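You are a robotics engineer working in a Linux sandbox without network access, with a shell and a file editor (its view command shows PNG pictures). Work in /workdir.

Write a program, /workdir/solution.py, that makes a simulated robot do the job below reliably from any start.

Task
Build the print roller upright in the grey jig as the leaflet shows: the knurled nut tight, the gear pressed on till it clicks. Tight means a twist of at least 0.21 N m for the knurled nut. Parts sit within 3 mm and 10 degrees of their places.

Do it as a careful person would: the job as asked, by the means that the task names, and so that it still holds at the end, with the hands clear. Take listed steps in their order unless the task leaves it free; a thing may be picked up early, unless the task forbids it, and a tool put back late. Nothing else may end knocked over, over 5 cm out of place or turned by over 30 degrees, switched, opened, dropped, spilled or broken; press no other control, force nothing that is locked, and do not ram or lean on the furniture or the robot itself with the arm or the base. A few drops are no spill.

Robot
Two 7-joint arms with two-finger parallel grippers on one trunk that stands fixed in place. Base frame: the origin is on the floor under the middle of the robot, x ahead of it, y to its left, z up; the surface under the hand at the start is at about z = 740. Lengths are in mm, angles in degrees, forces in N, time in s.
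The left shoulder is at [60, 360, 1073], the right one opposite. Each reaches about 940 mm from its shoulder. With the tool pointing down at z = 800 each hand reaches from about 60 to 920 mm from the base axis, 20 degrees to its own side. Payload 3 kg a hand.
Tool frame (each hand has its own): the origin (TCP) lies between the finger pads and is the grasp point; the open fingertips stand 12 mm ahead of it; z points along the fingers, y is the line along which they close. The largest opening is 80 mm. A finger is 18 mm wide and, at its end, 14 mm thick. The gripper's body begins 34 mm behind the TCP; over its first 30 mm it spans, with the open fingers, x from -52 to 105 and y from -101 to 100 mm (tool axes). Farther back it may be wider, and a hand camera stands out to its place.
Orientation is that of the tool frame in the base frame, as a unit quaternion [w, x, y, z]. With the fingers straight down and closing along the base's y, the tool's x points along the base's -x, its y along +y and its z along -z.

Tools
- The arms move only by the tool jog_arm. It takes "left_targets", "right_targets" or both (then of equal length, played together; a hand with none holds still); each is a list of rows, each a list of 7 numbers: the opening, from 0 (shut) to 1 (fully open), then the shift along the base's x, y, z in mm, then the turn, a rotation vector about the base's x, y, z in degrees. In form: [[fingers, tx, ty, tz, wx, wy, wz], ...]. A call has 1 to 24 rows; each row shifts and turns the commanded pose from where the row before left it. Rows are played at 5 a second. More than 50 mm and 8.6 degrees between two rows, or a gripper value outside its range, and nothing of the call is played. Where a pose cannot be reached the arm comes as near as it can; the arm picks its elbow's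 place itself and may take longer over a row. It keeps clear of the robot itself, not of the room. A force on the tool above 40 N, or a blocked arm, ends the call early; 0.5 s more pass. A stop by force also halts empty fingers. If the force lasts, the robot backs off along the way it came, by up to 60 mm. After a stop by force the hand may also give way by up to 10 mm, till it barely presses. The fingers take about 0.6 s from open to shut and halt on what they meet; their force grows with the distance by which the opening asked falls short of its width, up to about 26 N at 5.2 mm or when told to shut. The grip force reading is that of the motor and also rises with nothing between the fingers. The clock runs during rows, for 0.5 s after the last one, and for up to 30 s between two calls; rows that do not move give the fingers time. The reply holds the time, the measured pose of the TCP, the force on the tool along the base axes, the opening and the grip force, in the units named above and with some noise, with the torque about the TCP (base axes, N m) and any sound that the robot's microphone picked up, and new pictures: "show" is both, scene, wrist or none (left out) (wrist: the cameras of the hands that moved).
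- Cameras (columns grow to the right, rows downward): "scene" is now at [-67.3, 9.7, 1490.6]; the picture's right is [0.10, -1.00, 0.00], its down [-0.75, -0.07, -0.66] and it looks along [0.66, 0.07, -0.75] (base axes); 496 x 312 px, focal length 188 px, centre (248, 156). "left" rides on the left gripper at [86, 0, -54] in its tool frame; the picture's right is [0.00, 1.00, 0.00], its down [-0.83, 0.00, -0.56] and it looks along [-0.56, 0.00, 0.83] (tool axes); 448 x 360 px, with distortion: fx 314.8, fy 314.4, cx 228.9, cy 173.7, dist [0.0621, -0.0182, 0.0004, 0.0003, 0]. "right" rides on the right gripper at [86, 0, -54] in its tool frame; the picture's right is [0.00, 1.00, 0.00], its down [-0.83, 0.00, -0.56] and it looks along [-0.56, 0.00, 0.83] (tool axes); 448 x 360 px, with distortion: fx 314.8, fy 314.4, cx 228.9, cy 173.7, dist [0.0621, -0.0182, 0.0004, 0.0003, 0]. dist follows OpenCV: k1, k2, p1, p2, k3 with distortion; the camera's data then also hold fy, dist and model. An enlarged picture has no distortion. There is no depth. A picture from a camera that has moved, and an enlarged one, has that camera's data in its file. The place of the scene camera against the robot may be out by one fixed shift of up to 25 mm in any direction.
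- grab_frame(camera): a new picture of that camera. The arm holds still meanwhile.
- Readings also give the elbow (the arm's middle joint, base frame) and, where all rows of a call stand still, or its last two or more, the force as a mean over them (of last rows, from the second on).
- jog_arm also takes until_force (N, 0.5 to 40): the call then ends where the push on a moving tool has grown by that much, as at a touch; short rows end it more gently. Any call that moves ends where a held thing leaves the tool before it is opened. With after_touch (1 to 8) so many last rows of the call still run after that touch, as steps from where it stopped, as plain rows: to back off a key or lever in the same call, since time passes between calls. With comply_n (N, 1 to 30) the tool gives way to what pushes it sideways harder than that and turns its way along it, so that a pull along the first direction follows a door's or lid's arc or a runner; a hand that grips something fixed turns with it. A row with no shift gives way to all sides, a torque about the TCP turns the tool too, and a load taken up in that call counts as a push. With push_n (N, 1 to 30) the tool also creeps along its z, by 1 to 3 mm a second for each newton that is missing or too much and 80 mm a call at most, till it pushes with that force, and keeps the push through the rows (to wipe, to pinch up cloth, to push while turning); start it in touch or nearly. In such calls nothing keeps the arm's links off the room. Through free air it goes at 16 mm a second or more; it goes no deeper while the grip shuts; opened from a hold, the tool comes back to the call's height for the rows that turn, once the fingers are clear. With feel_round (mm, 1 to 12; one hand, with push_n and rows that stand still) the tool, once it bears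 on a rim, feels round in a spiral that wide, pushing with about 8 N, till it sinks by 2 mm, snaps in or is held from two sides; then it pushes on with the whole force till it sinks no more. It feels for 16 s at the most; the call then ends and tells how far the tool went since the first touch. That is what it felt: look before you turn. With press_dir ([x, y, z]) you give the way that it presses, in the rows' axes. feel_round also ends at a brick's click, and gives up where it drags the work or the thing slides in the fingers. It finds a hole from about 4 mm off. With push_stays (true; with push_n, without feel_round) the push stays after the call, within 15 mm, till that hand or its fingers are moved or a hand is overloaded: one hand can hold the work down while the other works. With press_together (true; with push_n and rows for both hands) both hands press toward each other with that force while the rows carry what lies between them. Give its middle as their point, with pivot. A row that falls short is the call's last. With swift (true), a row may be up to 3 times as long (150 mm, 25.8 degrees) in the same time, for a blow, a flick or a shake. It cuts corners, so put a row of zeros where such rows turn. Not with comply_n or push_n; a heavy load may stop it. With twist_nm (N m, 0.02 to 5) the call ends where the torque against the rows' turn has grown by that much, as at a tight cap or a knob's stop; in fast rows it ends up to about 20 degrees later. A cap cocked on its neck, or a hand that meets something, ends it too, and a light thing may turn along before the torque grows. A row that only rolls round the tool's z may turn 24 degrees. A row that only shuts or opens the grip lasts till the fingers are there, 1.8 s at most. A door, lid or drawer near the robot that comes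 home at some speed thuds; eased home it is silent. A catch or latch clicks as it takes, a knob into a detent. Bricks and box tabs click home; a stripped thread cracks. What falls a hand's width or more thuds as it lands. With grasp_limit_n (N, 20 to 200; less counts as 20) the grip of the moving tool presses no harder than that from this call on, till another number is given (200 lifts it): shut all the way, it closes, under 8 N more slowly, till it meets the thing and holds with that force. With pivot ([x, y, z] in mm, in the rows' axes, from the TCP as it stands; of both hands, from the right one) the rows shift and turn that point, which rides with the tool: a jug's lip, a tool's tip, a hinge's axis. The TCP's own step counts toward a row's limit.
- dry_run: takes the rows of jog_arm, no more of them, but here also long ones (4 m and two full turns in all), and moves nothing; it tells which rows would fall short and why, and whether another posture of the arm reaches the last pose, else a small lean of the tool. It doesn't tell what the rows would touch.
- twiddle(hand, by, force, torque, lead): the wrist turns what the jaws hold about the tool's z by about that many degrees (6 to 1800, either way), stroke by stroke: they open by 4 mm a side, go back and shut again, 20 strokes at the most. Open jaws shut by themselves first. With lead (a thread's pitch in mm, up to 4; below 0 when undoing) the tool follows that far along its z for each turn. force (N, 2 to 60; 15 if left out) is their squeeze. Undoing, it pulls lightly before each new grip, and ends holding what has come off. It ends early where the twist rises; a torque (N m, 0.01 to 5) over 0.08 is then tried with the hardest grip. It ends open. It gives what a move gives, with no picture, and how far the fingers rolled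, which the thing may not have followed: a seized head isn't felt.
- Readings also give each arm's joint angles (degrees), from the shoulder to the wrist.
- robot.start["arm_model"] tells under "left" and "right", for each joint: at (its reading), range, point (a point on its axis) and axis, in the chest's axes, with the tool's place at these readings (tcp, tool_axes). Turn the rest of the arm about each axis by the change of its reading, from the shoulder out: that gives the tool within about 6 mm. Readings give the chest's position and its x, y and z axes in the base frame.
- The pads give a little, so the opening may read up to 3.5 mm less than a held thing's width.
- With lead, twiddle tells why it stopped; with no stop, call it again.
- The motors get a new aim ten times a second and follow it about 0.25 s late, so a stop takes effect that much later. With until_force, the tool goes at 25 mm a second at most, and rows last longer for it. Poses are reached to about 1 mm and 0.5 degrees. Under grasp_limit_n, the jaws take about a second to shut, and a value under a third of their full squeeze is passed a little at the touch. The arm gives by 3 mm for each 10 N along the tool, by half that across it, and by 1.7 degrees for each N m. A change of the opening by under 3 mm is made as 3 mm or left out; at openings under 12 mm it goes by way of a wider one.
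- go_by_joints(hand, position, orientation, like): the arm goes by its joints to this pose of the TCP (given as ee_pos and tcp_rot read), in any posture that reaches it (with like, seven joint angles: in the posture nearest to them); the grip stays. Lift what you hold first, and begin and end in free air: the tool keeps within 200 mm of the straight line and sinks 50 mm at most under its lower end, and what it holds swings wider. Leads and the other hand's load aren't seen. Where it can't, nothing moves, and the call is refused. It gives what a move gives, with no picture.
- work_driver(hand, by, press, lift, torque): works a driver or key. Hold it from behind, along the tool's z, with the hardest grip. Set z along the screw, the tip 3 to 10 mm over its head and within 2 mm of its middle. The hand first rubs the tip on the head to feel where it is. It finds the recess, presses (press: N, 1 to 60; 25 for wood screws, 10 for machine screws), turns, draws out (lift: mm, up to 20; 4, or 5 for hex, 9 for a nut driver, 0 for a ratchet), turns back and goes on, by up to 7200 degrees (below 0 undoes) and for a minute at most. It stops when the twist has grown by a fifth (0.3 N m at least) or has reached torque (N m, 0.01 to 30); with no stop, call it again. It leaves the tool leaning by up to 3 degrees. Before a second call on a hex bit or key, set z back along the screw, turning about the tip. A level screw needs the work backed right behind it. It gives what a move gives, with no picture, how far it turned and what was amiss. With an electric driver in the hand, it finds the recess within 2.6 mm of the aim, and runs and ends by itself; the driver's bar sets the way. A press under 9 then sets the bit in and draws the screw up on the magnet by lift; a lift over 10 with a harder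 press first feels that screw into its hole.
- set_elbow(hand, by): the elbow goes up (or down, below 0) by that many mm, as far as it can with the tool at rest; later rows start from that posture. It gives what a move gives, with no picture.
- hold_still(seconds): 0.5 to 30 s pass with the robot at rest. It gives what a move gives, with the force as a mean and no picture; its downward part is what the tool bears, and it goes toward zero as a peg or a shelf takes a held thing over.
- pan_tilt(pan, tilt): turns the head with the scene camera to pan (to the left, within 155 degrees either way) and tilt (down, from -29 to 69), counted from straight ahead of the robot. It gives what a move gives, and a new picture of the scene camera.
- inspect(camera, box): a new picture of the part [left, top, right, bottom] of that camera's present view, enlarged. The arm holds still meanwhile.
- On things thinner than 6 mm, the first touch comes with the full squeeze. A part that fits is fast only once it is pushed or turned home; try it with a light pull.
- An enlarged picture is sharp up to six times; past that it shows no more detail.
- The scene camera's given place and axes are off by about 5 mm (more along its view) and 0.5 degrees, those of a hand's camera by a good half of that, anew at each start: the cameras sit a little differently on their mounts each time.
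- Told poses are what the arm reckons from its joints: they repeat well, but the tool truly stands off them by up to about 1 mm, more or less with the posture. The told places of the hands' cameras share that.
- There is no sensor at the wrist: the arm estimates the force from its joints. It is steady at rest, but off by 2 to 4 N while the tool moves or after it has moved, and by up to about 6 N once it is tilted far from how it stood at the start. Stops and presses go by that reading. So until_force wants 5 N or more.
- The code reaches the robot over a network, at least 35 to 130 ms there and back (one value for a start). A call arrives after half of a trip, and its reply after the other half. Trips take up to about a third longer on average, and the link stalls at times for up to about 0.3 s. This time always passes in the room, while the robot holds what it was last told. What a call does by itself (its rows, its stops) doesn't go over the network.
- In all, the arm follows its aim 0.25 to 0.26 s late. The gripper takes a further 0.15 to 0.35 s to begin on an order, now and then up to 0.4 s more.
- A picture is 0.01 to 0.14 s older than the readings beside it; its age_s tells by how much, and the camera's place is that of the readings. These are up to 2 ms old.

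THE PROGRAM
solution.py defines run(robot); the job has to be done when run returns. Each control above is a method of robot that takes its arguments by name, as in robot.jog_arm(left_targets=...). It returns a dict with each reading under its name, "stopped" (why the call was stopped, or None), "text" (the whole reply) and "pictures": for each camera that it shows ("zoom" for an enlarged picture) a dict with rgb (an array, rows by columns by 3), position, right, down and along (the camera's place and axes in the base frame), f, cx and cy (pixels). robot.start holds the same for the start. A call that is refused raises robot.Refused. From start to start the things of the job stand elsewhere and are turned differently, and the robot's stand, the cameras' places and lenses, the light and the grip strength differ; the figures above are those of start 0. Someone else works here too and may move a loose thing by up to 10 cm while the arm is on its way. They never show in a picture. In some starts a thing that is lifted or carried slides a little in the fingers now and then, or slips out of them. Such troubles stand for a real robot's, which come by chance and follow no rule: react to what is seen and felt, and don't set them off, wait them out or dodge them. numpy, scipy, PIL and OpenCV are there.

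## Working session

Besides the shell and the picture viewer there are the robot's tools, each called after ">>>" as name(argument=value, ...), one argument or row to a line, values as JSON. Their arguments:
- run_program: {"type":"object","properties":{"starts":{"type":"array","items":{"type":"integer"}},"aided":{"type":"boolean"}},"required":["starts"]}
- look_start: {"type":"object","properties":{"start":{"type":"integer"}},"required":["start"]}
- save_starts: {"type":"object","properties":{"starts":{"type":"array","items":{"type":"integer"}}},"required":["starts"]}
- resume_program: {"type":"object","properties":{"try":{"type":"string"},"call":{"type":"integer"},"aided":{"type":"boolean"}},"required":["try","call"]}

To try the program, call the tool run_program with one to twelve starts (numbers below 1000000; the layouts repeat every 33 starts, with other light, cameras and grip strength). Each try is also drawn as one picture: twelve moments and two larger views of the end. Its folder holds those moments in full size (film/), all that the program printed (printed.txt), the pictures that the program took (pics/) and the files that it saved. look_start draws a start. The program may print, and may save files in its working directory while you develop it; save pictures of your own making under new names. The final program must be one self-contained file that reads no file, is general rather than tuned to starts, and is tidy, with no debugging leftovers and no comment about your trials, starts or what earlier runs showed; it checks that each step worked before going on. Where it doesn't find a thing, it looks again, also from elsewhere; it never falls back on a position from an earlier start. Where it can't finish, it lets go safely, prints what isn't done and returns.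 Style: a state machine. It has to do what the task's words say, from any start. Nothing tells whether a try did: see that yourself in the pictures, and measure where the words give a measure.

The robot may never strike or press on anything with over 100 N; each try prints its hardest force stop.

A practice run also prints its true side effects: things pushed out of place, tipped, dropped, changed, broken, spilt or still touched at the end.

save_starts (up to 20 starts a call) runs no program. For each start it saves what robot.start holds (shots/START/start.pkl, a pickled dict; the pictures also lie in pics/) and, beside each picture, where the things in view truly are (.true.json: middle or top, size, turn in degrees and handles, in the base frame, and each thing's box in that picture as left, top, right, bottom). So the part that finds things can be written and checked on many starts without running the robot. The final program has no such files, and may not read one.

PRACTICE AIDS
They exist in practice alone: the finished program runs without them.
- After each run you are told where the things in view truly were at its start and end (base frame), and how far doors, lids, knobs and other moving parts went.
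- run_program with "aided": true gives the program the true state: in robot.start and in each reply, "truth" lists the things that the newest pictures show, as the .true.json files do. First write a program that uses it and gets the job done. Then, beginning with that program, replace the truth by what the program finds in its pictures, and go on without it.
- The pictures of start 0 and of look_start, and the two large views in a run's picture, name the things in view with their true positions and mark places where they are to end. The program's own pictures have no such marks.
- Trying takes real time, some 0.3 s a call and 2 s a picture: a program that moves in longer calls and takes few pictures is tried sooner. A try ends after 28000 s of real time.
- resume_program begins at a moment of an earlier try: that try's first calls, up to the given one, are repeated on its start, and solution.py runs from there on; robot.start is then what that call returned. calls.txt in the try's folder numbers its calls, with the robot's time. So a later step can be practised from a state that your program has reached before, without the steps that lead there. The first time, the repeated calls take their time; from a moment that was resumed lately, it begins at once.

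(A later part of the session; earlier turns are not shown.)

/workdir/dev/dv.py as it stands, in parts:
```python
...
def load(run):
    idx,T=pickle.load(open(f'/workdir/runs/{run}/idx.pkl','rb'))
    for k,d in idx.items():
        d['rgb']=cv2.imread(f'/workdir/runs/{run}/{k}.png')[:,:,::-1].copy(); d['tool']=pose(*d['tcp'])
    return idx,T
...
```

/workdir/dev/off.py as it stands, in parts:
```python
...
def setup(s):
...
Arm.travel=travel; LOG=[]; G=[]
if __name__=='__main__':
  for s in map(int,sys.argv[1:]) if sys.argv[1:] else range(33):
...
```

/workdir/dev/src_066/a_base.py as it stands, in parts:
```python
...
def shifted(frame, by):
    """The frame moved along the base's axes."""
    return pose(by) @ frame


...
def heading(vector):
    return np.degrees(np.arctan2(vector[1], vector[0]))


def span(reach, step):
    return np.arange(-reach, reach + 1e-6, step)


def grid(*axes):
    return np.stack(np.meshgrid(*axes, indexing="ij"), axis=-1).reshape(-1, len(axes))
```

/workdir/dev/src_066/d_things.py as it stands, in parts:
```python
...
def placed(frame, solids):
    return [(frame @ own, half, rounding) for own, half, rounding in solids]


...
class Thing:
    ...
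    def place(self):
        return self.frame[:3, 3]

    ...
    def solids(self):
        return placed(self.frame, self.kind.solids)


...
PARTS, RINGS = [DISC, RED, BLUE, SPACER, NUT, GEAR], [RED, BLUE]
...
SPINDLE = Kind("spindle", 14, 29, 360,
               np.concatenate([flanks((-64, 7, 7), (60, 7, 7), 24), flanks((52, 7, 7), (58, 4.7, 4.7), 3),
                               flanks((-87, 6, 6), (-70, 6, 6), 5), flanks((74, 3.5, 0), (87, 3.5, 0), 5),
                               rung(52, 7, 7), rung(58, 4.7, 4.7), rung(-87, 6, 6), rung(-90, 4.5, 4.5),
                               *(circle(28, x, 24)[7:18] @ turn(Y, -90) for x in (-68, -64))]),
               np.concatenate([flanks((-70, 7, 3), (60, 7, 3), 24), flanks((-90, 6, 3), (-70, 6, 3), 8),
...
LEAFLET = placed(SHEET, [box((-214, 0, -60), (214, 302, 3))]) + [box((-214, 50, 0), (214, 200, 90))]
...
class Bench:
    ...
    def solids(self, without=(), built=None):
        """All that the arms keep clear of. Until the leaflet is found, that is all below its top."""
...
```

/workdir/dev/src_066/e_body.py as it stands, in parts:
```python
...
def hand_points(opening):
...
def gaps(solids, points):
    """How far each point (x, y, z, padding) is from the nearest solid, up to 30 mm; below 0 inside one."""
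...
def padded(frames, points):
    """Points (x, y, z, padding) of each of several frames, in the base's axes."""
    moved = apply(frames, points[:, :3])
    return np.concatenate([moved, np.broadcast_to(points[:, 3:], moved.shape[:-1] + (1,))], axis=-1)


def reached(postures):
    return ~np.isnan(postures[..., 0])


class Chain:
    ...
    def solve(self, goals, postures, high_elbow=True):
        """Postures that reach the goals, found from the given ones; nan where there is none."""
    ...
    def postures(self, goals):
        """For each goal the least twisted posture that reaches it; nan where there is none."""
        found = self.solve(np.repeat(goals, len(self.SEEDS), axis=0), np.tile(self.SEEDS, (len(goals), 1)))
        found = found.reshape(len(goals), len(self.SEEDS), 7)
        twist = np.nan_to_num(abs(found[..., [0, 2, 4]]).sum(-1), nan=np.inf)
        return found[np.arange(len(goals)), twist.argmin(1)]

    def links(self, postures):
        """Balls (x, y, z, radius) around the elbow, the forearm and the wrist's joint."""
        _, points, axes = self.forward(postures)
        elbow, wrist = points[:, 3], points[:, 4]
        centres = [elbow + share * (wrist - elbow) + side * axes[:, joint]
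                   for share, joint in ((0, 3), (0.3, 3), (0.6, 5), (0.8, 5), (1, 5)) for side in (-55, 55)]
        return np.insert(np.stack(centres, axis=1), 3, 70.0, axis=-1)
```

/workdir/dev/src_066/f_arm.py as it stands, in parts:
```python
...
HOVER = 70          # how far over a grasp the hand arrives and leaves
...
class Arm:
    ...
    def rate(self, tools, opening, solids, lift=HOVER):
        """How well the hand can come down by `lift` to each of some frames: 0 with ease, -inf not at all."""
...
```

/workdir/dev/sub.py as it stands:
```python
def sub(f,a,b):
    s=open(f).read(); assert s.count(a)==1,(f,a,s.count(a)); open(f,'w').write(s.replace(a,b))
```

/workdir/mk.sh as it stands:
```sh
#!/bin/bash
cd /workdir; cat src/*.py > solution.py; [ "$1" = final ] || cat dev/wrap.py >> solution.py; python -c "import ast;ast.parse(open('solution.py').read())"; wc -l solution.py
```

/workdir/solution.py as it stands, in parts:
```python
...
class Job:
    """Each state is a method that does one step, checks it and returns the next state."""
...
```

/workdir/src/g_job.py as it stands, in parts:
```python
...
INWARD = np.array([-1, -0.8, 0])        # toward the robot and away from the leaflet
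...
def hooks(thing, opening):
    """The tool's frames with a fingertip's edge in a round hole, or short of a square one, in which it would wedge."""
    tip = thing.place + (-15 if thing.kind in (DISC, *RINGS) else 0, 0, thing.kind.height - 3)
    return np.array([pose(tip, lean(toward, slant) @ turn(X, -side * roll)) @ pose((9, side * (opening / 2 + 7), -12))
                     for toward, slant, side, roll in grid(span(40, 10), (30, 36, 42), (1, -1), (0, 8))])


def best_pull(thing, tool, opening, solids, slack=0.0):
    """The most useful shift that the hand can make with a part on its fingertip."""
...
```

>>> run_program(
  starts=[540],
  aided=true,
)

```text
start 540: the program ran to its end; ended at 169 s after 67 calls; force stops 0; side effects: none; picture: runs/068_start540/film.png
truly, at the start (base frame, mm): square spindle middle [763.0, 270.0, 769.0], turned 0.0 degrees; bearer disc middle [649.0, 128.0, 744.0], turned 57.0 degrees; red print ring middle [584.0, 272.0, 750.0], turned 169.0 degrees; white spacer middle [463.0, 53.0, 744.0], turned -32.0 degrees; blue print ring middle [424.0, -49.0, 750.0], turned 174.0 degrees; white spacer middle [562.0, 177.0, 744.0], turned -121.0 degrees; red print ring middle [861.0, 194.0, 750.0], turned 168.0 degrees; white spacer middle [815.0, -54.0, 744.0], turned 90.0 degrees; blue print ring middle [822.0, 28.0, 750.0], turned 152.0 degrees; bearer disc middle [404.0, 192.0, 744.0], turned -27.0 degrees; knurled nut middle [716.0, 10.0, 746.0], turned -126.0 degrees; black drive gear middle [391.0, 76.0, 745.0], turned 174.0 degrees; leaflet middle [853.0, 411.0, 873.0], turned 3.0 degrees; feed table middle [987.0, 83.0, 757.0], turned 0.0 degrees; yellow delivery plate middle [987.0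, 175.0, 758.0], turned 0.0 degrees
truly, at the end (base frame, mm): square spindle middle [763.0, 270.0, 769.0], turned 0.0 degrees; bearer disc middle [649.0, 128.0, 744.0], turned 57.0 degrees; red print ring middle [584.0, 272.0, 750.0], turned 169.0 degrees; white spacer middle [463.0, 53.0, 744.0], turned -32.0 degrees; blue print ring middle [424.0, -49.0, 750.0], turned 174.0 degrees; white spacer middle [562.0, 177.0, 744.0], turned -121.0 degrees; red print ring middle [861.0, 194.0, 750.0], turned 168.0 degrees; white spacer middle [815.0, -54.0, 744.0], turned 90.0 degrees; blue print ring middle [758.0, 48.0, 750.0], turned 159.0 degrees; bearer disc middle [404.0, 192.0, 744.0], turned -27.0 degrees; knurled nut middle [716.0, 10.0, 746.0], turned -126.0 degrees; black drive gear middle [391.0, 76.0, 745.0], turned 174.0 degrees; leaflet middle [853.0, 411.0, 873.0], turned 3.0 degrees; yellow delivery plate middle [987.0, 175.0, 758.0], turned 0.0 degrees; feed table middle [987.0, 83.0, 757.0], turned 0.0 degrees; tall white bearing middle [1087.0, 106.0, 759.0], turned -1.0 degrees
pick: the fingers closed to 0 mm, not on the blue ring
set_aside: staged: no free place
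give_up: staged: no free place
Not done: spindle, bearer disc, red ring, white spacer, blue ring, white spacer, red ring, white spacer, blue ring, bearer disc, knurled nut, gear
```

```bash
cd /workdir && ./mk.sh final && python -m pyflakes solution.py 2>/dev/null; grep -n -i -E "truth|open\(|pickle|debug|start [0-9]|trial run" solution.py; rm -rf dev/src_069; cp -r src dev/src_069
```

```text
1435 solution.py
```

>>> run_program(
  starts=[552,553,554,555,556,557,558,559,560,561,562,563],
)

```text
start 552: the program ran to its end; ended at 847 s after 369 calls; force stops 0; side effects: none; picture: runs/069_start552/film.png
truly, at the start (base frame, mm): square spindle middle [763.0, 420.0, 769.0], turned 0.0 degrees; bearer disc middle [485.0, 225.0, 744.0], turned 166.0 degrees; red print ring middle [396.0, 75.0, 750.0], turned -168.0 degrees; white spacer middle [330.0, 216.0, 744.0], turned 84.0 degrees; blue print ring middle [508.0, 360.0, 750.0], turned -2.0 degrees; white spacer middle [671.0, 348.0, 744.0], turned 158.0 degrees; red print ring middle [669.0, 137.0, 750.0], turned -91.0 degrees; white spacer middle [843.0, 195.0, 744.0], turned -19.0 degrees; blue print ring middle [760.0, 140.0, 750.0], turned 31.0 degrees; bearer disc middle [595.0, 211.0, 744.0], turned 0.0 degrees; knurled nut middle [597.0, 299.0, 746.0], turned 92.0 degrees; black drive gear middle [386.0, 322.0, 745.0], turned 23.0 degrees
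truly, at the end (base frame, mm): square spindle middle [765.0, 285.0, 840.0], turned 0.0 degrees; bearer disc middle [765.0, 285.0, 895.0], turned 176.0 degrees; red print ring middle [765.0, 285.0, 852.0], turned 177.0 degrees; blue print ring middle [765.0, 285.0, 823.0], turned -3.0 degrees; red print ring middle [766.0, 286.0, 794.0], turned -90.0 degrees; blue print ring middle [765.0, 285.0, 881.0], turned 86.0 degrees; bearer disc middle [765.0, 285.0, 780.0], turned 0.0 degrees; knurled nut middle [765.0, 285.0, 905.0], turned 62.0 degrees; black drive gear middle [765.0, 285.0, 921.0], turned 160.0 degrees
The print roller is built.

start 553: the program ran to its end; ended at 1011 s after 438 calls; force stops 0; side effects: none; picture: runs/069_start553/film.png
truly, at the start (base frame, mm): square spindle middle [713.0, 270.0, 769.0], turned 0.0 degrees; bearer disc middle [323.0, 200.0, 744.0], turned 168.0 degrees; red print ring middle [598.0, 19.0, 750.0], turned -34.0 degrees; white spacer middle [614.0, 140.0, 744.0], turned 65.0 degrees; blue print ring middle [808.0, 64.0, 750.0], turned 131.0 degrees; white spacer middle [692.0, 211.0, 744.0], turned -147.0 degrees; red print ring middle [774.0, -27.0, 750.0], turned 63.0 degrees; white spacer middle [559.0, 258.0, 744.0], turned -36.0 degrees; blue print ring middle [819.0, 168.0, 750.0], turned -134.0 degrees; bearer disc middle [536.0, 134.0, 744.0], turned -43.0 degrees; knurled nut middle [355.0, -20.0, 746.0], turned -121.0 degrees; black drive gear middle [467.0, 304.0, 745.0], turned 111.0 degrees; leaflet middle [797.0, 402.0, 873.0], turned -1.0 degrees
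truly, at the end (base frame, mm): square spindle middle [715.0, 135.0, 840.0], turned 1.0 degrees; bearer disc middle [715.0, 135.0, 780.0], turned -179.0 degrees; red print ring middle [715.0, 135.0, 794.0], turned 1.0 degrees; blue print ring middle [715.0, 135.0, 881.0], turned 179.0 degrees; red print ring middle [715.0, 135.0, 852.0], turned 90.0 degrees; blue print ring middle [715.0, 135.0, 823.0], turned -90.0 degrees; bearer disc middle [715.0, 135.0, 895.0], turned -91.0 degrees; knurled nut middle [715.0, 135.0, 905.0], turned -162.0 degrees; black drive gear middle [715.0, 135.0, 921.0], turned -91.0 degrees
set_aside: the white spacer slipped out of the fingers
pick: the blue ring slipped out of the fingers
pick: the bearer disc slipped out of the fingers
The print roller is built.

start 554: the program ran to its end; ended at 578 s after 271 calls; force stops 0; side effects: none; picture: runs/069_start554/film.png
truly, at the start (base frame, mm): square spindle middle [763.0, 270.0, 769.0], turned 0.0 degrees; bearer disc middle [619.0, 62.0, 744.0], turned 9.0 degrees; red print ring middle [502.0, 206.0, 750.0], turned -123.0 degrees; white spacer middle [622.0, -50.0, 744.0], turned 34.0 degrees; blue print ring middle [485.0, -89.0, 750.0], turned -117.0 degrees; white spacer middle [425.0, 307.0, 744.0], turned 134.0 degrees; red print ring middle [816.0, 29.0, 750.0], turned -27.0 degrees; white spacer middle [935.0, 276.0, 744.0], turned 85.0 degrees; blue print ring middle [600.0, 164.0, 750.0], turned 106.0 degrees; bearer disc middle [694.0, 211.0, 744.0], turned 174.0 degrees; knurled nut middle [484.0, 118.0, 746.0], turned -82.0 degrees; black drive gear middle [398.0, 17.0, 745.0], turned 151.0 degrees; leaflet middle [765.0, 429.0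, 873.0], turned 0.0 degrees
truly, at the end (base frame, mm): square spindle middle [765.0, 135.0, 840.0], turned 0.0 degrees; bearer disc middle [765.0, 135.0, 780.0], turned 0.0 degrees; red print ring middle [765.0, 135.0, 852.0], turned -89.0 degrees; blue print ring middle [765.0, 135.0, 823.0], turned -90.0 degrees; red print ring middle [765.0, 136.0, 794.0], turned 0.0 degrees; white spacer middle [935.0, 276.0, 744.0], turned 85.0 degrees; blue print ring middle [592.0, 161.0, 750.0], turned 117.0 degrees; bearer disc middle [650.0, 45.0, 744.0], turned 179.0 degrees; knurled nut middle [484.0, 118.0, 746.0], turned -82.0 degrees; black drive gear middle [398.0, 17.0, 745.0], turned 151.0 degrees
mount: the bearer disc slipped out of the fingers
The bearer disc isn't on the roller.
mount: the red ring slipped out of the fingers
No hand can get at the white spacer.
Not done: white spacer, blue ring, bearer disc, knurled nut, gear

start 555: the program ran to its end; ended at 944 s after 410 calls; force stops 0; side effects: none; picture: runs/069_start555/film.png
truly, at the start (base frame, mm): square spindle middle [713.0, 320.0, 769.0], turned 0.0 degrees; bearer disc middle [466.0, 67.0, 744.0], turned -111.0 degrees; red print ring middle [316.0, 403.0, 750.0], turned -91.0 degrees; white spacer middle [509.0, 330.0, 744.0], turned 133.0 degrees; blue print ring middle [577.0, 164.0, 750.0], turned 97.0 degrees; white spacer middle [660.0, 260.0, 744.0], turned -48.0 degrees; red print ring middle [838.0, 92.0, 750.0], turned 0.0 degrees; white spacer middle [855.0, 8.0, 744.0], turned 141.0 degrees; blue print ring middle [675.0, 42.0, 750.0], turned -18.0 degrees; bearer disc middle [336.0, 37.0, 744.0], turned -6.0 degrees; knurled nut middle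 [435.0, 448.0, 746.0], turned 116.0 degrees; black drive gear middle [549.0, 241.0, 745.0], turned 32.0 degrees; leaflet middle [715.0, 479.0, 873.0], turned 0.0 degrees; feed table middle [937.0, 133.0, 757.0], turned 0.0 degrees
truly, at the end (base frame, mm): square spindle middle [715.0, 185.0, 840.0], turned 1.0 degrees; bearer disc middle [715.0, 185.0, 895.0], turned -91.0 degrees; red print ring middle [715.0, 185.0, 794.0], turned -179.0 degrees; blue print ring middle [715.0, 185.0, 823.0], turned 90.0 degrees; red print ring middle [715.0, 185.0, 852.0], turned 90.0 degrees; blue print ring middle [715.0, 185.0, 881.0], turned -1.0 degrees; bearer disc middle [715.0, 185.0, 780.0], turned 1.0 degrees; knurled nut middle [715.0, 185.0, 905.0], turned -102.0 degrees; black drive gear middle [715.0, 185.0, 921.0], turned 16.0 degrees
The print roller is built.

start 556: the program ran to its end; ended at 926 s after 400 calls; force stops 0; side effects: none; picture: runs/069_start556/film.png
truly, at the start (base frame, mm): square spindle middle [713.0, 320.0, 769.0], turned 0.0 degrees; bearer disc middle [597.0, 225.0, 744.0], turned 18.0 degrees; red print ring middle [559.0, 137.0, 750.0], turned -67.0 degrees; white spacer middle [292.0, 211.0, 744.0], turned -91.0 degrees; blue print ring middle [714.0, -17.0, 750.0], turned -3.0 degrees; white spacer middle [384.0, 19.0, 744.0], turned -68.0 degrees; red print ring middle [823.0, 177.0, 750.0], turned -126.0 degrees; white spacer middle [831.0, 100.0, 744.0], turned 176.0 degrees; blue print ring middle [553.0, -13.0, 750.0], turned -158.0 degrees; bearer disc middle [423.0, 113.0, 744.0], turned -148.0 degrees; knurled nut middle [796.0, -12.0, 746.0], turned -51.0 degrees; black drive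 gear middle [532.0, 366.0, 745.0], turned 141.0 degrees; leaflet middle [812.0, 461.0, 873.0], turned 3.0 degrees
truly, at the end (base frame, mm): square spindle middle [715.0, 185.0, 840.0], turned 1.0 degrees; bearer disc middle [715.0, 185.0, 895.0], turned 88.0 degrees; red print ring middle [715.0, 185.0, 852.0], turned -91.0 degrees; blue print ring middle [715.0, 185.0, 881.0], turned 88.0 degrees; red print ring middle [715.0, 185.0, 794.0], turned -179.0 degrees; blue print ring middle [715.0, 185.0, 823.0], turned 180.0 degrees; bearer disc middle [715.0, 185.0, 780.0], turned -179.0 degrees; knurled nut middle [715.0, 185.0, 905.0], turned -87.0 degrees; black drive gear middle [715.0, 185.0, 921.0], turned 52.0 degrees
pick: the fingers closed to 0 mm, not on the red ring
The print roller is built.

start 557: the program ran to its end; ended at 1005 s after 422 calls; force stops 0; side effects: none; picture: runs/069_start557/film.png
truly, at the start (base frame, mm): square spindle middle [763.0, 370.0, 769.0], turned 0.0 degrees; bearer disc middle [619.0, 83.0, 744.0], turned -129.0 degrees; red print ring middle [376.0, 144.0, 750.0], turned -125.0 degrees; white spacer middle [481.0, 122.0, 744.0], turned -3.0 degrees; blue print ring middle [738.0, 311.0, 750.0], turned -176.0 degrees; white spacer middle [671.0, 276.0, 744.0], turned 62.0 degrees; red print ring middle [877.0, 139.0, 750.0], turned -39.0 degrees; white spacer middle [857.0, 365.0, 744.0], turned -117.0 degrees; blue print ring middle [780.0, 84.0, 750.0], turned 157.0 degrees; bearer disc middle [598.0, 198.0, 744.0], turned 104.0 degrees; knurled nut middle [572.0, 340.0, 746.0], turned 40.0 degrees; black drive gear middle [414.0, 297.0, 745.0], turned -100.0 degrees; leaflet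 middle [753.0, 523.0, 873.0], turned 1.0 degrees
truly, at the end (base frame, mm): square spindle middle [765.0, 235.0, 840.0], turned 1.0 degrees; bearer disc middle [765.0, 235.0, 895.0], turned -91.0 degrees; red print ring middle [765.0, 235.0, 852.0], turned -90.0 degrees; blue print ring middle [765.0, 235.0, 881.0], turned -91.0 degrees; red print ring middle [765.0, 235.0, 794.0], turned 1.0 degrees; blue print ring middle [765.0, 235.0, 823.0], turned -179.0 degrees; bearer disc middle [765.0, 235.0, 780.0], turned 91.0 degrees; knurled nut middle [765.0, 235.0, 905.0], turned -28.0 degrees; black drive gear middle [765.0, 235.0, 921.0], turned 34.0 degrees
pick: the fingers closed to 0 mm, not on the white spacer
mount: the white spacer slipped out of the fingers
The print roller is built.

start 558: the program ran to its end; ended at 868 s after 369 calls; force stops 0; side effects: none; picture: runs/069_start558/film.png
truly, at the start (base frame, mm): square spindle middle [763.0, 320.0, 769.0], turned 0.0 degrees; bearer disc middle [743.0, 8.0, 744.0], turned -145.0 degrees; red print ring middle [436.0, 125.0, 750.0], turned -95.0 degrees; white spacer middle [564.0, 162.0, 744.0], turned 137.0 degrees; blue print ring middle [661.0, -84.0, 750.0], turned 113.0 degrees; white spacer middle [636.0, 23.0, 744.0], turned -95.0 degrees; red print ring middle [637.0, 245.0, 750.0], turned 141.0 degrees; white spacer middle [871.0, 121.0, 744.0], turned 109.0 degrees; blue print ring middle [653.0, 138.0, 750.0], turned -115.0 degrees; bearer disc middle [385.0, 226.0, 744.0], turned -63.0 degrees; knurled nut middle [880.0, 238.0, 746.0], turned -51.0 degrees; black drive gear middle [395.0, -7.0, 745.0], turned -46.0 degrees; leaflet middle [755.0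, 470.0, 873.0], turned -1.0 degrees
truly, at the end (base frame, mm): square spindle middle [765.0, 185.0, 840.0], turned 1.0 degrees; bearer disc middle [765.0, 185.0, 780.0], turned -89.0 degrees; red print ring middle [765.0, 185.0, 794.0], turned -89.0 degrees; blue print ring middle [765.0, 185.0, 881.0], turned 178.0 degrees; red print ring middle [765.0, 184.0, 852.0], turned 179.0 degrees; blue print ring middle [765.0, 185.0, 823.0], turned -90.0 degrees; bearer disc middle [765.0, 185.0, 895.0], turned -92.0 degrees; knurled nut middle [765.0, 185.0, 905.0], turned -8.0 degrees; black drive gear middle [765.0, 185.0, 921.0], turned -56.0 degrees
The print roller is built.

start 559: the program ran to its end; ended at 1008 s after 420 calls; force stops 0; side effects: none; picture: runs/069_start559/film.png
truly, at the start (base frame, mm): square spindle middle [763.0, 270.0, 769.0], turned 0.0 degrees; bearer disc middle [620.0, 244.0, 744.0], turned 84.0 degrees; red print ring middle [590.0, -93.0, 750.0], turned -176.0 degrees; white spacer middle [454.0, 40.0, 744.0], turned -175.0 degrees; blue print ring middle [502.0, -51.0, 750.0], turned 76.0 degrees; white spacer middle [753.0, -102.0, 744.0], turned -28.0 degrees; red print ring middle [859.0, -64.0, 750.0], turned 147.0 degrees; white spacer middle [844.0, 195.0, 744.0], turned 123.0 degrees; blue print ring middle [628.0, 154.0, 750.0], turned -179.0 degrees; bearer disc middle [394.0, 284.0, 744.0], turned 55.0 degrees; knurled nut middle [725.0, 69.0, 746.0], turned -6.0 degrees; black drive gear middle [628.0, 78.0, 745.0], turned -119.0 degrees; leaflet middle [756.0, 405.0, 873.0], turned 2.0 degrees
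truly, at the end (base frame, mm): square spindle middle [765.0, 135.0, 840.0], turned 1.0 degrees; bearer disc middle [765.0, 135.0, 895.0], turned -94.0 degrees; red print ring middle [765.0, 135.0, 794.0], turned -180.0 degrees; blue print ring middle [765.0, 135.0, 881.0], turned 87.0 degrees; red print ring middle [765.0, 135.0, 852.0], turned 88.0 degrees; blue print ring middle [765.0, 135.0, 823.0], turned 179.0 degrees; bearer disc middle [766.0, 135.0, 780.0], turned 90.0 degrees; knurled nut middle [765.0, 135.0, 905.0], turned 118.0 degrees; black drive gear middle [765.0, 135.0, 921.0], turned 70.0 degrees
set_aside: the knurled nut slipped out of the fingers
mount: the red ring slipped out of the fingers
The print roller is built.

start 560: the program ran to its end; ended at 950 s after 406 calls; force stops 0; side effects: none; picture: runs/069_start560/film.png
truly, at the start (base frame, mm): square spindle middle [713.0, 320.0, 769.0], turned 0.0 degrees; bearer disc middle [607.0, -97.0, 744.0], turned -38.0 degrees; red print ring middle [511.0, 164.0, 750.0], turned -66.0 degrees; white spacer middle [392.0, 270.0, 744.0], turned 143.0 degrees; blue print ring middle [620.0, 172.0, 750.0], turned -135.0 degrees; white spacer middle [446.0, -22.0, 744.0], turned -107.0 degrees; red print ring middle [825.0, 180.0, 750.0], turned 165.0 degrees; white spacer middle [682.0, 18.0, 744.0], turned -148.0 degrees; blue print ring middle [818.0, 10.0, 750.0], turned 134.0 degrees; bearer disc middle [316.0, 305.0, 744.0], turned -110.0 degrees; knurled nut middle [828.0, 314.0, 746.0], turned 147.0 degrees; black drive gear middle [553.0, 316.0, 745.0], turned -169.0 degrees; leaflet middle [681.0, 481.0, 873.0], turned 0.0 degrees; feed table middle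 [937.0, 133.0, 757.0], turned 0.0 degrees
truly, at the end (base frame, mm): square spindle middle [715.0, 185.0, 840.0], turned 0.0 degrees; bearer disc middle [715.0, 185.0, 780.0], turned 1.0 degrees; red print ring middle [715.0, 185.0, 852.0], turned -92.0 degrees; blue print ring middle [715.0, 184.0, 823.0], turned -90.0 degrees; red print ring middle [715.0, 185.0, 794.0], turned -179.0 degrees; blue print ring middle [715.0, 185.0, 881.0], turned 88.0 degrees; bearer disc middle [715.0, 185.0, 895.0], turned 177.0 degrees; knurled nut middle [715.0, 185.0, 905.0], turned 68.0 degrees; black drive gear middle [715.0, 185.0, 921.0], turned -20.0 degrees; leaflet middle [681.0, 481.0, 873.0], turned 0.0 degrees
pick: the white spacer slipped out of the fingers
recover: the left arm was stopped: stopped in row 1 (left hand): the held thing left the tool; the commanded pose is now the measured one
The print roller is built.

start 561: the program ran to its end; ended at 1010 s after 406 calls; force stops 0; side effects: none; picture: runs/069_start561/film.png
truly, at the start (base frame, mm): square spindle middle [763.0, 270.0, 769.0], turned 0.0 degrees; bearer disc middle [618.0, 109.0, 744.0], turned -75.0 degrees; red print ring middle [591.0, -108.0, 750.0], turned -66.0 degrees; white spacer middle [698.0, 13.0, 744.0], turned -93.0 degrees; blue print ring middle [400.0, 153.0, 750.0], turned 72.0 degrees; white spacer middle [443.0, 328.0, 744.0], turned -161.0 degrees; red print ring middle [658.0, 202.0, 750.0], turned 61.0 degrees; white spacer middle [871.0, 250.0, 744.0], turned -33.0 degrees; blue print ring middle [878.0, 150.0, 750.0], turned -6.0 degrees; bearer disc middle [558.0, 208.0, 744.0], turned 97.0 degrees; knurled nut middle [474.0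, 44.0, 746.0], turned 86.0 degrees; black drive gear middle [532.0, 51.0, 745.0], turned -94.0 degrees; leaflet middle [727.0, 413.0, 873.0], turned 1.0 degrees
truly, at the end (base frame, mm): square spindle middle [765.0, 135.0, 840.0], turned 1.0 degrees; bearer disc middle [765.0, 135.0, 780.0], turned -89.0 degrees; red print ring middle [765.0, 134.0, 794.0], turned 0.0 degrees; blue print ring middle [765.0, 135.0, 881.0], turned 87.0 degrees; red print ring middle [765.0, 134.0, 852.0], turned -1.0 degrees; blue print ring middle [765.0, 135.0, 823.0], turned 0.0 degrees; bearer disc middle [765.0, 135.0, 895.0], turned 177.0 degrees; knurled nut middle [765.0, 135.0, 905.0], turned -84.0 degrees; black drive gear middle [765.0, 135.0, 921.0], turned 106.0 degrees; leaflet middle [727.0, 413.0, 873.0], turned 1.0 degrees
The print roller is built.

start 562: the program ran to its end; ended at 946 s after 388 calls; force stops 0; side effects: none; picture: runs/069_start562/film.png
truly, at the start (base frame, mm): square spindle middle [713.0, 320.0, 769.0], turned 0.0 degrees; bearer disc middle [403.0, 371.0, 744.0], turned 60.0 degrees; red print ring middle [439.0, 282.0, 750.0], turned 109.0 degrees; white spacer middle [615.0, 193.0, 744.0], turned -163.0 degrees; blue print ring middle [425.0, 114.0, 750.0], turned -42.0 degrees; white spacer middle [317.0, 152.0, 744.0], turned -136.0 degrees; red print ring middle [875.0, 23.0, 750.0], turned 48.0 degrees; white spacer middle [802.0, 140.0, 744.0], turned -136.0 degrees; blue print ring middle [520.0, 238.0, 750.0], turned 160.0 degrees; bearer disc middle [635.0, -14.0, 744.0], turned 102.0 degrees; knurled nut middle [501.0, 69.0, 746.0], turned 13.0 degrees; black drive gear middle [286.0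, 221.0, 745.0], turned -22.0 degrees; leaflet middle [732.0, 468.0, 873.0], turned 4.0 degrees
truly, at the end (base frame, mm): square spindle middle [715.0, 185.0, 840.0], turned 1.0 degrees; bearer disc middle [715.0, 185.0, 895.0], turned 87.0 degrees; red print ring middle [715.0, 185.0, 794.0], turned 90.0 degrees; blue print ring middle [715.0, 185.0, 881.0], turned -2.0 degrees; red print ring middle [715.0, 185.0, 852.0], turned 89.0 degrees; blue print ring middle [715.0, 185.0, 823.0], turned 180.0 degrees; bearer disc middle [715.0, 185.0, 780.0], turned -180.0 degrees; knurled nut middle [715.0, 185.0, 905.0], turned -15.0 degrees; black drive gear middle [715.0, 185.0, 921.0], turned 160.0 degrees
The print roller is built.

start 563: the program ran to its end; ended at 1080 s after 456 calls; force stops 0; side effects: none; picture: runs/069_start563/film.png
truly, at the start (base frame, mm): square spindle middle [713.0, 270.0, 769.0], turned 0.0 degrees; bearer disc middle [504.0, 57.0, 744.0], turned -8.0 degrees; red print ring middle [441.0, -48.0, 750.0], turned -29.0 degrees; white spacer middle [359.0, -51.0, 744.0], turned 65.0 degrees; blue print ring middle [805.0, 66.0, 750.0], turned 92.0 degrees; white spacer middle [571.0, 63.0, 744.0], turned 106.0 degrees; red print ring middle [822.0, -105.0, 750.0], turned 176.0 degrees; white spacer middle [884.0, 281.0, 744.0], turned -135.0 degrees; blue print ring middle [625.0, -78.0, 750.0], turned 10.0 degrees; bearer disc middle [488.0, 233.0, 744.0], turned 8.0 degrees; knurled nut middle [290.0, 156.0, 746.0], turned 14.0 degrees; black drive gear middle [363.0, 232.0, 745.0], turned -33.0 degrees; leaflet middle [601.0, 421.0, 873.0], turned -1.0 degrees
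truly, at the end (base frame, mm): square spindle middle [715.0, 135.0, 840.0], turned 0.0 degrees; bearer disc middle [715.0, 135.0, 895.0], turned -93.0 degrees; red print ring middle [715.0, 135.0, 794.0], turned 0.0 degrees; blue print ring middle [715.0, 135.0, 823.0], turned 180.0 degrees; red print ring middle [715.0, 135.0, 852.0], turned 178.0 degrees; blue print ring middle [715.0, 135.0, 881.0], turned 87.0 degrees; bearer disc middle [715.0, 135.0, 780.0], turned 1.0 degrees; knurled nut middle [715.0, 135.0, 905.0], turned 174.0 degrees; black drive gear middle [715.0, 135.0, 921.0], turned 124.0 degrees; leaflet middle [601.0, 421.0, 873.0], turned -1.0 degrees
set_aside: the blue ring slipped out of the fingers
mount: the bearer disc slipped out of the fingers
pick: the knurled nut slipped out of the fingers
The print roller is built.
```

```bash
cd /workdir && grep -E "choose|survey|socket|approach" runs/066_start323/log.txt | head -24 | cut -c1-420; ./mk.sh; cat >> solution.py <<'E'
_ch=Job.choose
def _choose(self):
    import pickle
    b=self.bench
    pickle.dump(dict(things=[(t.kind.name,t.frame,t.read) for t in b.things],jig=b.jig,leaflet=b.leaflet,cradle=b.cradle,built=b.built,toward=b.toward),open(f'bench{self.robot.n}.pkl','wb'))
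    return None if b.built>=1 else _ch(self)
Job.choose=_choose
E
```

```text
25 47s survey [765.1 134.  770. ] az0.2 up[ 0.   0.  57.3] [765.1 332.  740. ] az0.0 up[ 0.   0.  57.3] [('blu', [486, -90]), ('whi', [623, -51]), ('gea', [399, 15]), ('red', [815, 28]), ('whi', [935, 276]), ('spi', [763, 269]), ('bea', [618, 63]), ('bea', [693, 210]), ('red', [501, 204]), ('blu', [598, 162]), ('whi', [424, 306]), ('knu', [483, 117])] 24.2
32 78s socket [765.  134.6 770. ] az0.1 up[ 0.   0.  57.3] 1.0 [ 84.7   5.5 -51.6]
32 78s choose 0 read_print ('red ring', 'left', 'set aside', -6.3, '[815.3  28.2 756.4] az0.0 up[ 14.8  -0.  -55.3]') 12 5.7
35 88s choose 0 approach ('red ring', 'left', 'set aside', -6.3, '[815.3  28.2 756.4] az0.0 up[ 14.8  -0.  -55.3]') 12 5.2
40 105s   approach pick 0.96 [815.9  27.9 750. ] az-26.5 up[ 0.   0.  57.3] true [816.0, 29.0, 750.0] yaw -27.0 tilt 0
48 125s choose 0 approach ('spindle', 'left', 'mount', -8.7, '[763.3 269.5 771. ] az0.1 up[ -0.   12.4 -55.9]') 12 3.5
53 137s   approach pick 0.93 [763.3 269.  769. ] az-0.1 up[ 0.   0.  57.3] true [763.0, 270.0, 769.0] yaw 0.0 tilt 90
68 172s choose 1 approach ('bearer disc', 'left', 'mount', -1.6, '[616.7  62.8 757. ] az8.2 up[ 36.5   5.3 -43.9]') 11 1.5
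74 186s   approach pick 1.0 [618.7  61.8 744. ] az8.9 up[ 0.   0.  57.3] true [619.0, 62.0, 744.0] yaw 9.0 tilt 0
90 218s choose 2 read_print ('red ring', 'left', 'mount', -0.4, '[ 650.9 -153.8  757. ] az-116.5 up[-16.4 -33.  -43.9]') 10 2.0
93 225s choose 2 approach ('red ring', 'left', 'mount', -0.4, '[ 650.9 -153.8  757. ] az-116.5 up[-16.4 -33.  -43.9]') 10 2.0
98 237s   approach pick 1.0 [ 650.1 -155.8  750. ] az-27.4 up[ 0.   0.  57.3] true [650.0, -155.0, 750.0] yaw -27.0 tilt 0
113 264s choose 3 approach ('white spacer', 'left', 'mount', 0.0, '[623.2 -49.8 757. ] az-90.0 up[ -0.  -36.8 -43.9]') 9 6.0
119 280s   approach pick 1.0 [622.3 -50.8 744.5] az0.0 up[ 0.   0.  57.3] true [622.0, -50.0, 744.0] yaw 34.0 tilt 0
134 307s choose 4 read_print ('blue ring', 'left', 'mount', -0.4, '[598.4 164.7 757. ] az-74.0 up[ 10.1 -35.4 -43.9]') 8 2.2
138 319s choose 4 approach ('blue ring', 'left', 'mount', -0.4, '[598.4 164.7 757. ] az-74.0 up[ 10.1 -35.4 -43.9]') 8 2.0
143 334s   approach pick 0.99 [599.6 163.3 750. ] az16.3 up[ 0.   0.  57.3] true [600.0, 164.0, 750.0] yaw 16.0 tilt 0
158 361s choose 5 approach ('white spacer', 'left', 'mount', 0.0, '[424.3 308.6 757. ] az-90.0 up[ -0.  -36.8 -43.9]') 7 5.2
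164 376s   approach pick 1.0 [425.3 307.1 744.5] az0.0 up[ 0.   0.  57.3] true [425.0, 307.0, 744.0] yaw 44.0 tilt 0
179 403s choose 6 read_print ('red ring', 'left', 'mount', -0.6, '[503.7 207.  757. ] az-123.1 up[-20.1 -30.8 -43.9]') 6 1.1
182 413s choose 6 approach ('red ring', 'left', 'mount', -0.6, '[503.7 207.  757. ] az-123.1 up[-20.1 -30.8 -43.9]') 6 1.1
187 426s   approach pick 0.97 [502.8 205.3 750. ] az-32.9 up[ 0.   0.  57.3] true [502.0, 206.0, 750.0] yaw -33.0 tilt 0
202 452s choose 7 approach ('white spacer', 'left', 'slide', -34.5, '[906.7 241.8 761. ] az-40.0 up[ 25.8 -21.6 -46.4]') 5 4.3
208 464s   approach slide 1.0 [934.8 275.2 744.5] az0.0 up[ 0.   0.  57.3] true [935.0, 276.0, 744.0] yaw -5.0 tilt 0
1507 solution.py
```

>>> run_program(
  starts=[554],
  aided=true,
)

```text
start 554: the program ran to its end; ended at 168 s after 68 calls; force stops 0; side effects: none; picture: runs/070_start554/film.png
truly, at the start (base frame, mm): square spindle middle [763.0, 270.0, 769.0], turned 0.0 degrees; bearer disc middle [619.0, 62.0, 744.0], turned 9.0 degrees; red print ring middle [502.0, 206.0, 750.0], turned -123.0 degrees; white spacer middle [622.0, -50.0, 744.0], turned 34.0 degrees; blue print ring middle [485.0, -89.0, 750.0], turned -117.0 degrees; white spacer middle [425.0, 307.0, 744.0], turned 134.0 degrees; red print ring middle [816.0, 29.0, 750.0], turned -27.0 degrees; white spacer middle [935.0, 276.0, 744.0], turned 85.0 degrees; blue print ring middle [600.0, 164.0, 750.0], turned 106.0 degrees; bearer disc middle [694.0, 211.0, 744.0], turned 174.0 degrees; knurled nut middle [484.0, 118.0, 746.0], turned -82.0 degrees; black drive gear middle [398.0, 17.0, 745.0], turned 151.0 degrees; leaflet middle [765.0, 429.0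, 873.0], turned 0.0 degrees
truly, at the end (base frame, mm): square spindle middle [765.0, 135.0, 840.0], turned 1.0 degrees; bearer disc middle [619.0, 62.0, 744.0], turned 9.0 degrees; red print ring middle [502.0, 206.0, 750.0], turned -123.0 degrees; white spacer middle [622.0, -50.0, 744.0], turned 34.0 degrees; blue print ring middle [485.0, -89.0, 750.0], turned -117.0 degrees; white spacer middle [425.0, 307.0, 744.0], turned 134.0 degrees; red print ring middle [649.0, -156.0, 750.0], turned -27.0 degrees; white spacer middle [935.0, 276.0, 744.0], turned 85.0 degrees; blue print ring middle [600.0, 164.0, 750.0], turned 106.0 degrees; bearer disc middle [694.0, 211.0, 744.0], turned 174.0 degrees; knurled nut middle [484.0, 118.0, 746.0], turned -82.0 degrees; black drive gear middle [398.0, 17.0, 745.0], turned 151.0 degrees; leaflet middle [765.0, 429.0, 873.0], turned 0.0 degrees; yellow delivery plate middle [987.0, 175.0, 758.0], turned 0.0 degrees; feed table middle [987.0, 83.0, 757.0], turned 0.0 degrees; tall white bearing middle [1087.0, 106.0, 759.0], turned -1.0 degrees
Not done: bearer disc, red ring, white spacer, blue ring, white spacer, red ring, white spacer, blue ring, bearer disc, knurled nut, gear
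```

```bash
cd /workdir && ./mk.sh final; ls runs/070_start554/*.pkl; grep -E "choose|survey|socket" runs/070_start554/log.txt | cut -c1-330; cat > dev/t5.py <<'E'
from off import *
KN={k.name:k for k in PARTS+[SPINDLE]}
def restore(j,f):
    d=pickle.load(open(f,'rb')); b=j.bench
    b.things=[Thing(KN[n],fr,r) for n,fr,r in d['things']]; b.jig,b.leaflet,b.cradle,b.built,b.toward=d['jig'],d['leaflet'],d['cradle'],d['built'],d['toward']
def analyse(j,th,built=None):
    b=j.bench; solids=b.solids([th],built); a=j.left
    for opening in (25,45,60,75):
        tools=hooks(th,opening); gains=np.array([best_pull(th,t,opening,solids)@INWARD for t in tools])
        room=np.min([gaps(solids,padded(shifted(tools,Z*HOVER*s),hand_points(opening))).min(1) for s in (0,.3,.65,1)],axis=0)
        hi=a.chain.postures(shifted(tools,Z*HOVER)); lo=a.chain.postures(tools); m=a.rate(tools,opening,solids)
        W=grid(span(40, 10), (30, 36, 42), (1, -1), (0, 8))
        print('opening',opening,'free',(room>0).sum(),'reach',reached(lo).sum(),'both',(m>-np.inf).sum())
        for i in np.flatnonzero(reached(lo)&(room>-2.5)): print('   ',W[i],f'room {room[i]:.1f} gain {gains[i]:.0f} mark {m[i]:.1f} j4 {lo[i,3]:.0f}')
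if __name__=='__main__':
    j=setup(26); restore(j,sorted(glob.glob('/workdir/runs/070_start554/bench*'))[-1]); b=j.bench
    th=max(b.things,key=lambda t:t.place[0]); print(th.place,b.cradle[:3,3],b.leaflet[:3,3],heading(b.leaflet[:,0]),j.left.chain.low,j.left.chain.high)
    analyse(j,th,7)
E
cd dev; python t5.py
```

```text
1435 solution.py
runs/070_start554/bench32.pkl
runs/070_start554/bench35.pkl
runs/070_start554/bench48.pkl
runs/070_start554/bench68.pkl
runs/070_start554/views.pkl
25 45s survey [764.3 133.3 770. ] az-0.1 up[ 0.   0.  57.3] [764.3 331.3 740. ] az0.0 up[ 0.   0.  57.3] [('blu', [483, -89]), ('whi', [621, -50]), ('gea', [397, 16]), ('red', [815, 28]), ('whi', [934, 275]), ('bea', [618, 61]), ('bea', [693, 212]), ('red', [502, 206]), ('blu', [600, 164]), ('whi', [425, 307]), ('knu', [484, 119
32 80s socket [764.6 134.6 770. ] az-0.1 up[ 0.   0.  57.3] 1.0 [ 84.3  -0.6 -51.6]
32 80s choose 0 read_print ('red ring', 'left', 'set aside', -6.3, '[815.4  28.4 756.4] az0.0 up[ 14.8  -0.  -55.3]') 12 5.6
35 89s choose 0 approach ('red ring', 'left', 'set aside', -6.3, '[815.4  28.4 756.4] az0.0 up[ 14.8  -0.  -55.3]') 12 5.6
48 124s choose 0 approach ('spindle', 'left', 'mount', -9.6, '[762.8 270.5 771. ] az0.1 up[ -0.   12.4 -55.9]') 12 3.9
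[934.05 275.82 744.5 ] [762.81 270.9  769.  ] [764.31 331.28 740.  ] 4.440892098500626e-16 [-160.  -95. -160.   10. -160.  -29. -205.] [160.  95. 160. 170. 160. 175. 115.]
opening 25 free 10 reach 50 both 0
opening 45 free 16 reach 52 both 0
    [10. 42.  1.  0.] room 0.6 gain 59 mark -inf j4 35
    [20. 42.  1.  8.] room -1.5 gain 0 mark -inf j4 36
opening 60 free 9 reach 60 both 0
    [-30.  30.   1.   0.] room -2.2 gain 0 mark -inf j4 41
    [-20.  30.   1.   0.] room -2.0 gain 0 mark -inf j4 38
opening 75 free 6 reach 61 both 1
    [-40.  36.   1.   0.] room 1.1 gain 48 mark -15.8 j4 49
    [-30.  30.   1.   0.] room 3.6 gain 40 mark -inf j4 44
    [-30.  30.   1.   8.] room -2.4 gain 0 mark -inf j4 35
    [-30.  36.   1.   0.] room 0.4 gain 38 mark -inf j4 51
    [-20.  30.   1.   0.] room 4.2 gain 62 mark -inf j4 40
    [-20.  36.   1.   0.] room 1.5 gain 40 mark -inf j4 49
    [-20.  42.   1.   0.] room -1.2 gain 0 mark -inf j4 53
    [-10.  30.   1.   8.] room -1.3 gain 0 mark -inf j4 35
```

```bash
cd /workdir/dev && python - <<'E'
from sub import sub
sub('t5.py',"j4 {lo[i,3]:.0f}')","j4 {lo[i,3]:.0f}',hi[i].round(),*[gaps(s,a.chain.links(np.nan_to_num(lo[i:i+1]))).min().round() for s in (solids,placed(b.leaflet,LEAFLET))],a.chain.solve(tools[i:i+1],np.nan_to_num(hi[i:i+1]),False).round())")
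E
python t5.py; grep -A14 "choose 7" ../runs/066_start323/log.txt | cut -c1-220 | head -30
```

```text
[934.05 275.82 744.5 ] [762.81 270.9  769.  ] [764.31 331.28 740.  ] 4.440892098500626e-16 [-160.  -95. -160.   10. -160.  -29. -205.] [160.  95. 160. 170. 160. 175. 115.]
opening 25 free 10 reach 50 both 0
opening 45 free 16 reach 52 both 0
    [10. 42.  1.  0.] room 0.6 gain 59 mark -inf j4 35 [  12.   73.  -10.   53.  -21.   17. -140.] -2.0 13.0 [[  11.   88.   -9.   35.  -19.   19. -141.]]
    [20. 42.  1.  8.] room -1.5 gain 0 mark -inf j4 36 [  12.   72.  -10.   53.  -18.   15. -135.] 1.0 8.0 [[  11.   88.  -10.   35.  -16.   18. -135.]]
opening 60 free 9 reach 60 both 0
    [-30.  30.   1.   0.] room -2.2 gain 0 mark -inf j4 41 [ -14.   76.   39.   52.  -34.   34. -196.] -25.0 -25.0 [[  -9.   87.   38.   40.  -33.   33. -200.]]
    [-20.  30.   1.   0.] room -2.0 gain 0 mark -inf j4 38 [  -5.   73.   23.   52.  -21.   30. -187.] -9.0 -9.0 [[  -2.   85.   23.   38.  -21.   30. -190.]]
opening 75 free 6 reach 61 both 1
    [-40.  36.   1.   0.] room 1.1 gain 48 mark -15.8 j4 49 [ 19.  68. -22.  58.  65.  38. 108.] 11.0 11.0 [[ 17.  78. -20.  49.  66.  35. 108.]]
    [-30.  30.   1.   0.] room 3.6 gain 40 mark -inf j4 44 [ -14.   75.   38.   54.  -34.   33. -195.] -21.0 -21.0 [[ -10.   85.   37.   44.  -34.   32. -198.]]
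    [-30.  30.   1.   8.] room -2.4 gain 0 mark -inf j4 35 [ -17.   80.   49.   50.  -34.   41. -203.] -37.0 -37.0 [[ -14.   94.   60.   35.  -47.   44. -205.]]
    [-30.  36.   1.   0.] room 0.4 gain 38 mark -inf j4 51 [ -17.   75.   41.   60.  -38.   24. -194.] -38.0 -38.0 [[ -14.   85.   40.   51.  -37.   22. -197.]]
    [-20.  30.   1.   0.] room 4.2 gain 62 mark -inf j4 40 [  -4.   72.   22.   53.  -21.   29. -187.] -4.0 -4.0 [[  -2.   84.   22.   40.  -20.   29. -189.]]
    [-20.  36.   1.   0.] room 1.5 gain 40 mark -inf j4 49 [  -7.   70.   23.   60.  -23.   19. -185.] -19.0 -19.0 [[  -5.   81.   23.   49.  -23.   18. -188.]]
    [-20.  42.   1.   0.] room -1.2 gain 0 mark -inf j4 53 [  -8.   70.   24.   64.  -25.   10. -184.] -34.0 -34.0 [[  -6.   81.   24.   53.  -25.    9. -187.]]
    [-10.  30.   1.   8.] room -1.3 gain 0 mark -inf j4 35 [  -3.   72.   20.   50.  -11.   30. -186.] -4.0 -4.0 [[  -0.   86.   20.   35.  -10.   32. -188.]]
202 452s choose 7 approach ('white spacer', 'left', 'slide', -34.5, '[906.7 241.8 761. ] az-40.0 up[ 25.8 -21.6 -46.4]') 5 4.3
204 459s     travel left 3 [906.2 241.1 831.2] [ 17  67 -19  57  62  37 109] [-1  0  2  0 -2  0  0] 0.2
208 464s   approach slide 1.0 [934.8 275.2 744.5] az0.0 up[ 0.   0.  57.3] true [935.0, 276.0, 744.0] yaw -5.0 tilt 0
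210 472s     feel 2.1 [906.8 241.7 759.1]
215 479s choose 7 approach ('white spacer', 'left', 'mount', -7.9, '[908.1 247.7 757. ] az15.0 up[ 35.6   9.5 -43.9]') 5 5.0
216 491s     travel left 2 [907.7 247.4 826.9] [   8   64   -2   64  -43   18 -119] [ 1  0 -1  0  1  0  0] 0.2
220 497s   approach pick 1.0 [909.9 248.6 744.5] az0.0 up[ 0.   0.  57.3] true [910.0, 249.0, 744.0] yaw -3.0 tilt 0
221 500s     feel 1.0 [908.4 247.9 757.9]
222 502s     grip 34.2 [-7.2 -0.4 11.4]
224 506s !! refused go_by_joints it found no way there; nothing moved {'position': array([764.7, 136.4, 967.8]), 'like': array([ 5.1, 37.8,  6.4, 84.3, 42.9, 58.4, 76.6])}
224 506s !! refused go_by_joints it found no way there; nothing moved {'position': array([838.2, 212.2, 994.8]), 'like': array([  5.7,  40.4,   5.2,  75.7,   6. ,  47.5, -30.1])}
227 514s     travel left 3 [764.6 135.9 967.3] [ 6 38  4 83 43 59 76] [ 1  0 -1  0  0  0  0] 0.5
229 515s   load True 0.92 [-7.1  0.2 11.2] [764.4 134.1 954.1] az-89.8 up[ 0.1 -0.5 57.3] true [764.0, 135.0, 954.0] yaw -18.0 tilt 0
231 521s     feel 0.7 [765.2 137.1 880.7]
234 526s     travel left 2 [765.6 154.7 966.2] [ 4 37  4 84 43 59 74] [ 1  0 -1  0  1  0  0] 0.1
236 527s   inspect 8 [765.4 135.3 866. ] az-89.9 up[ 0.   0.  57.3] 1.0
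236 527s choose 8 read_print ('blue ring', 'left', 'mount', -0.5, '[487.1 -88.5 757. ] az-118.2 up[-17.4 -32.5 -43.9]') 4 1.2
238 537s     travel left 3 [ 509.  -173.8  950.4] [  20   39   37   88  -25   61 -190] [0 0 0 0 0 0 0] 0.3
240 539s    fallen read_print blue ring 0.92 flat 1.0 [485.3 -89.6 750.6] az-28.1 up[-0.8 -1.2 57.3] fern 0.77 0.51 true [485.0, -89.0, 750.0] yaw -27.0 tilt 0
```

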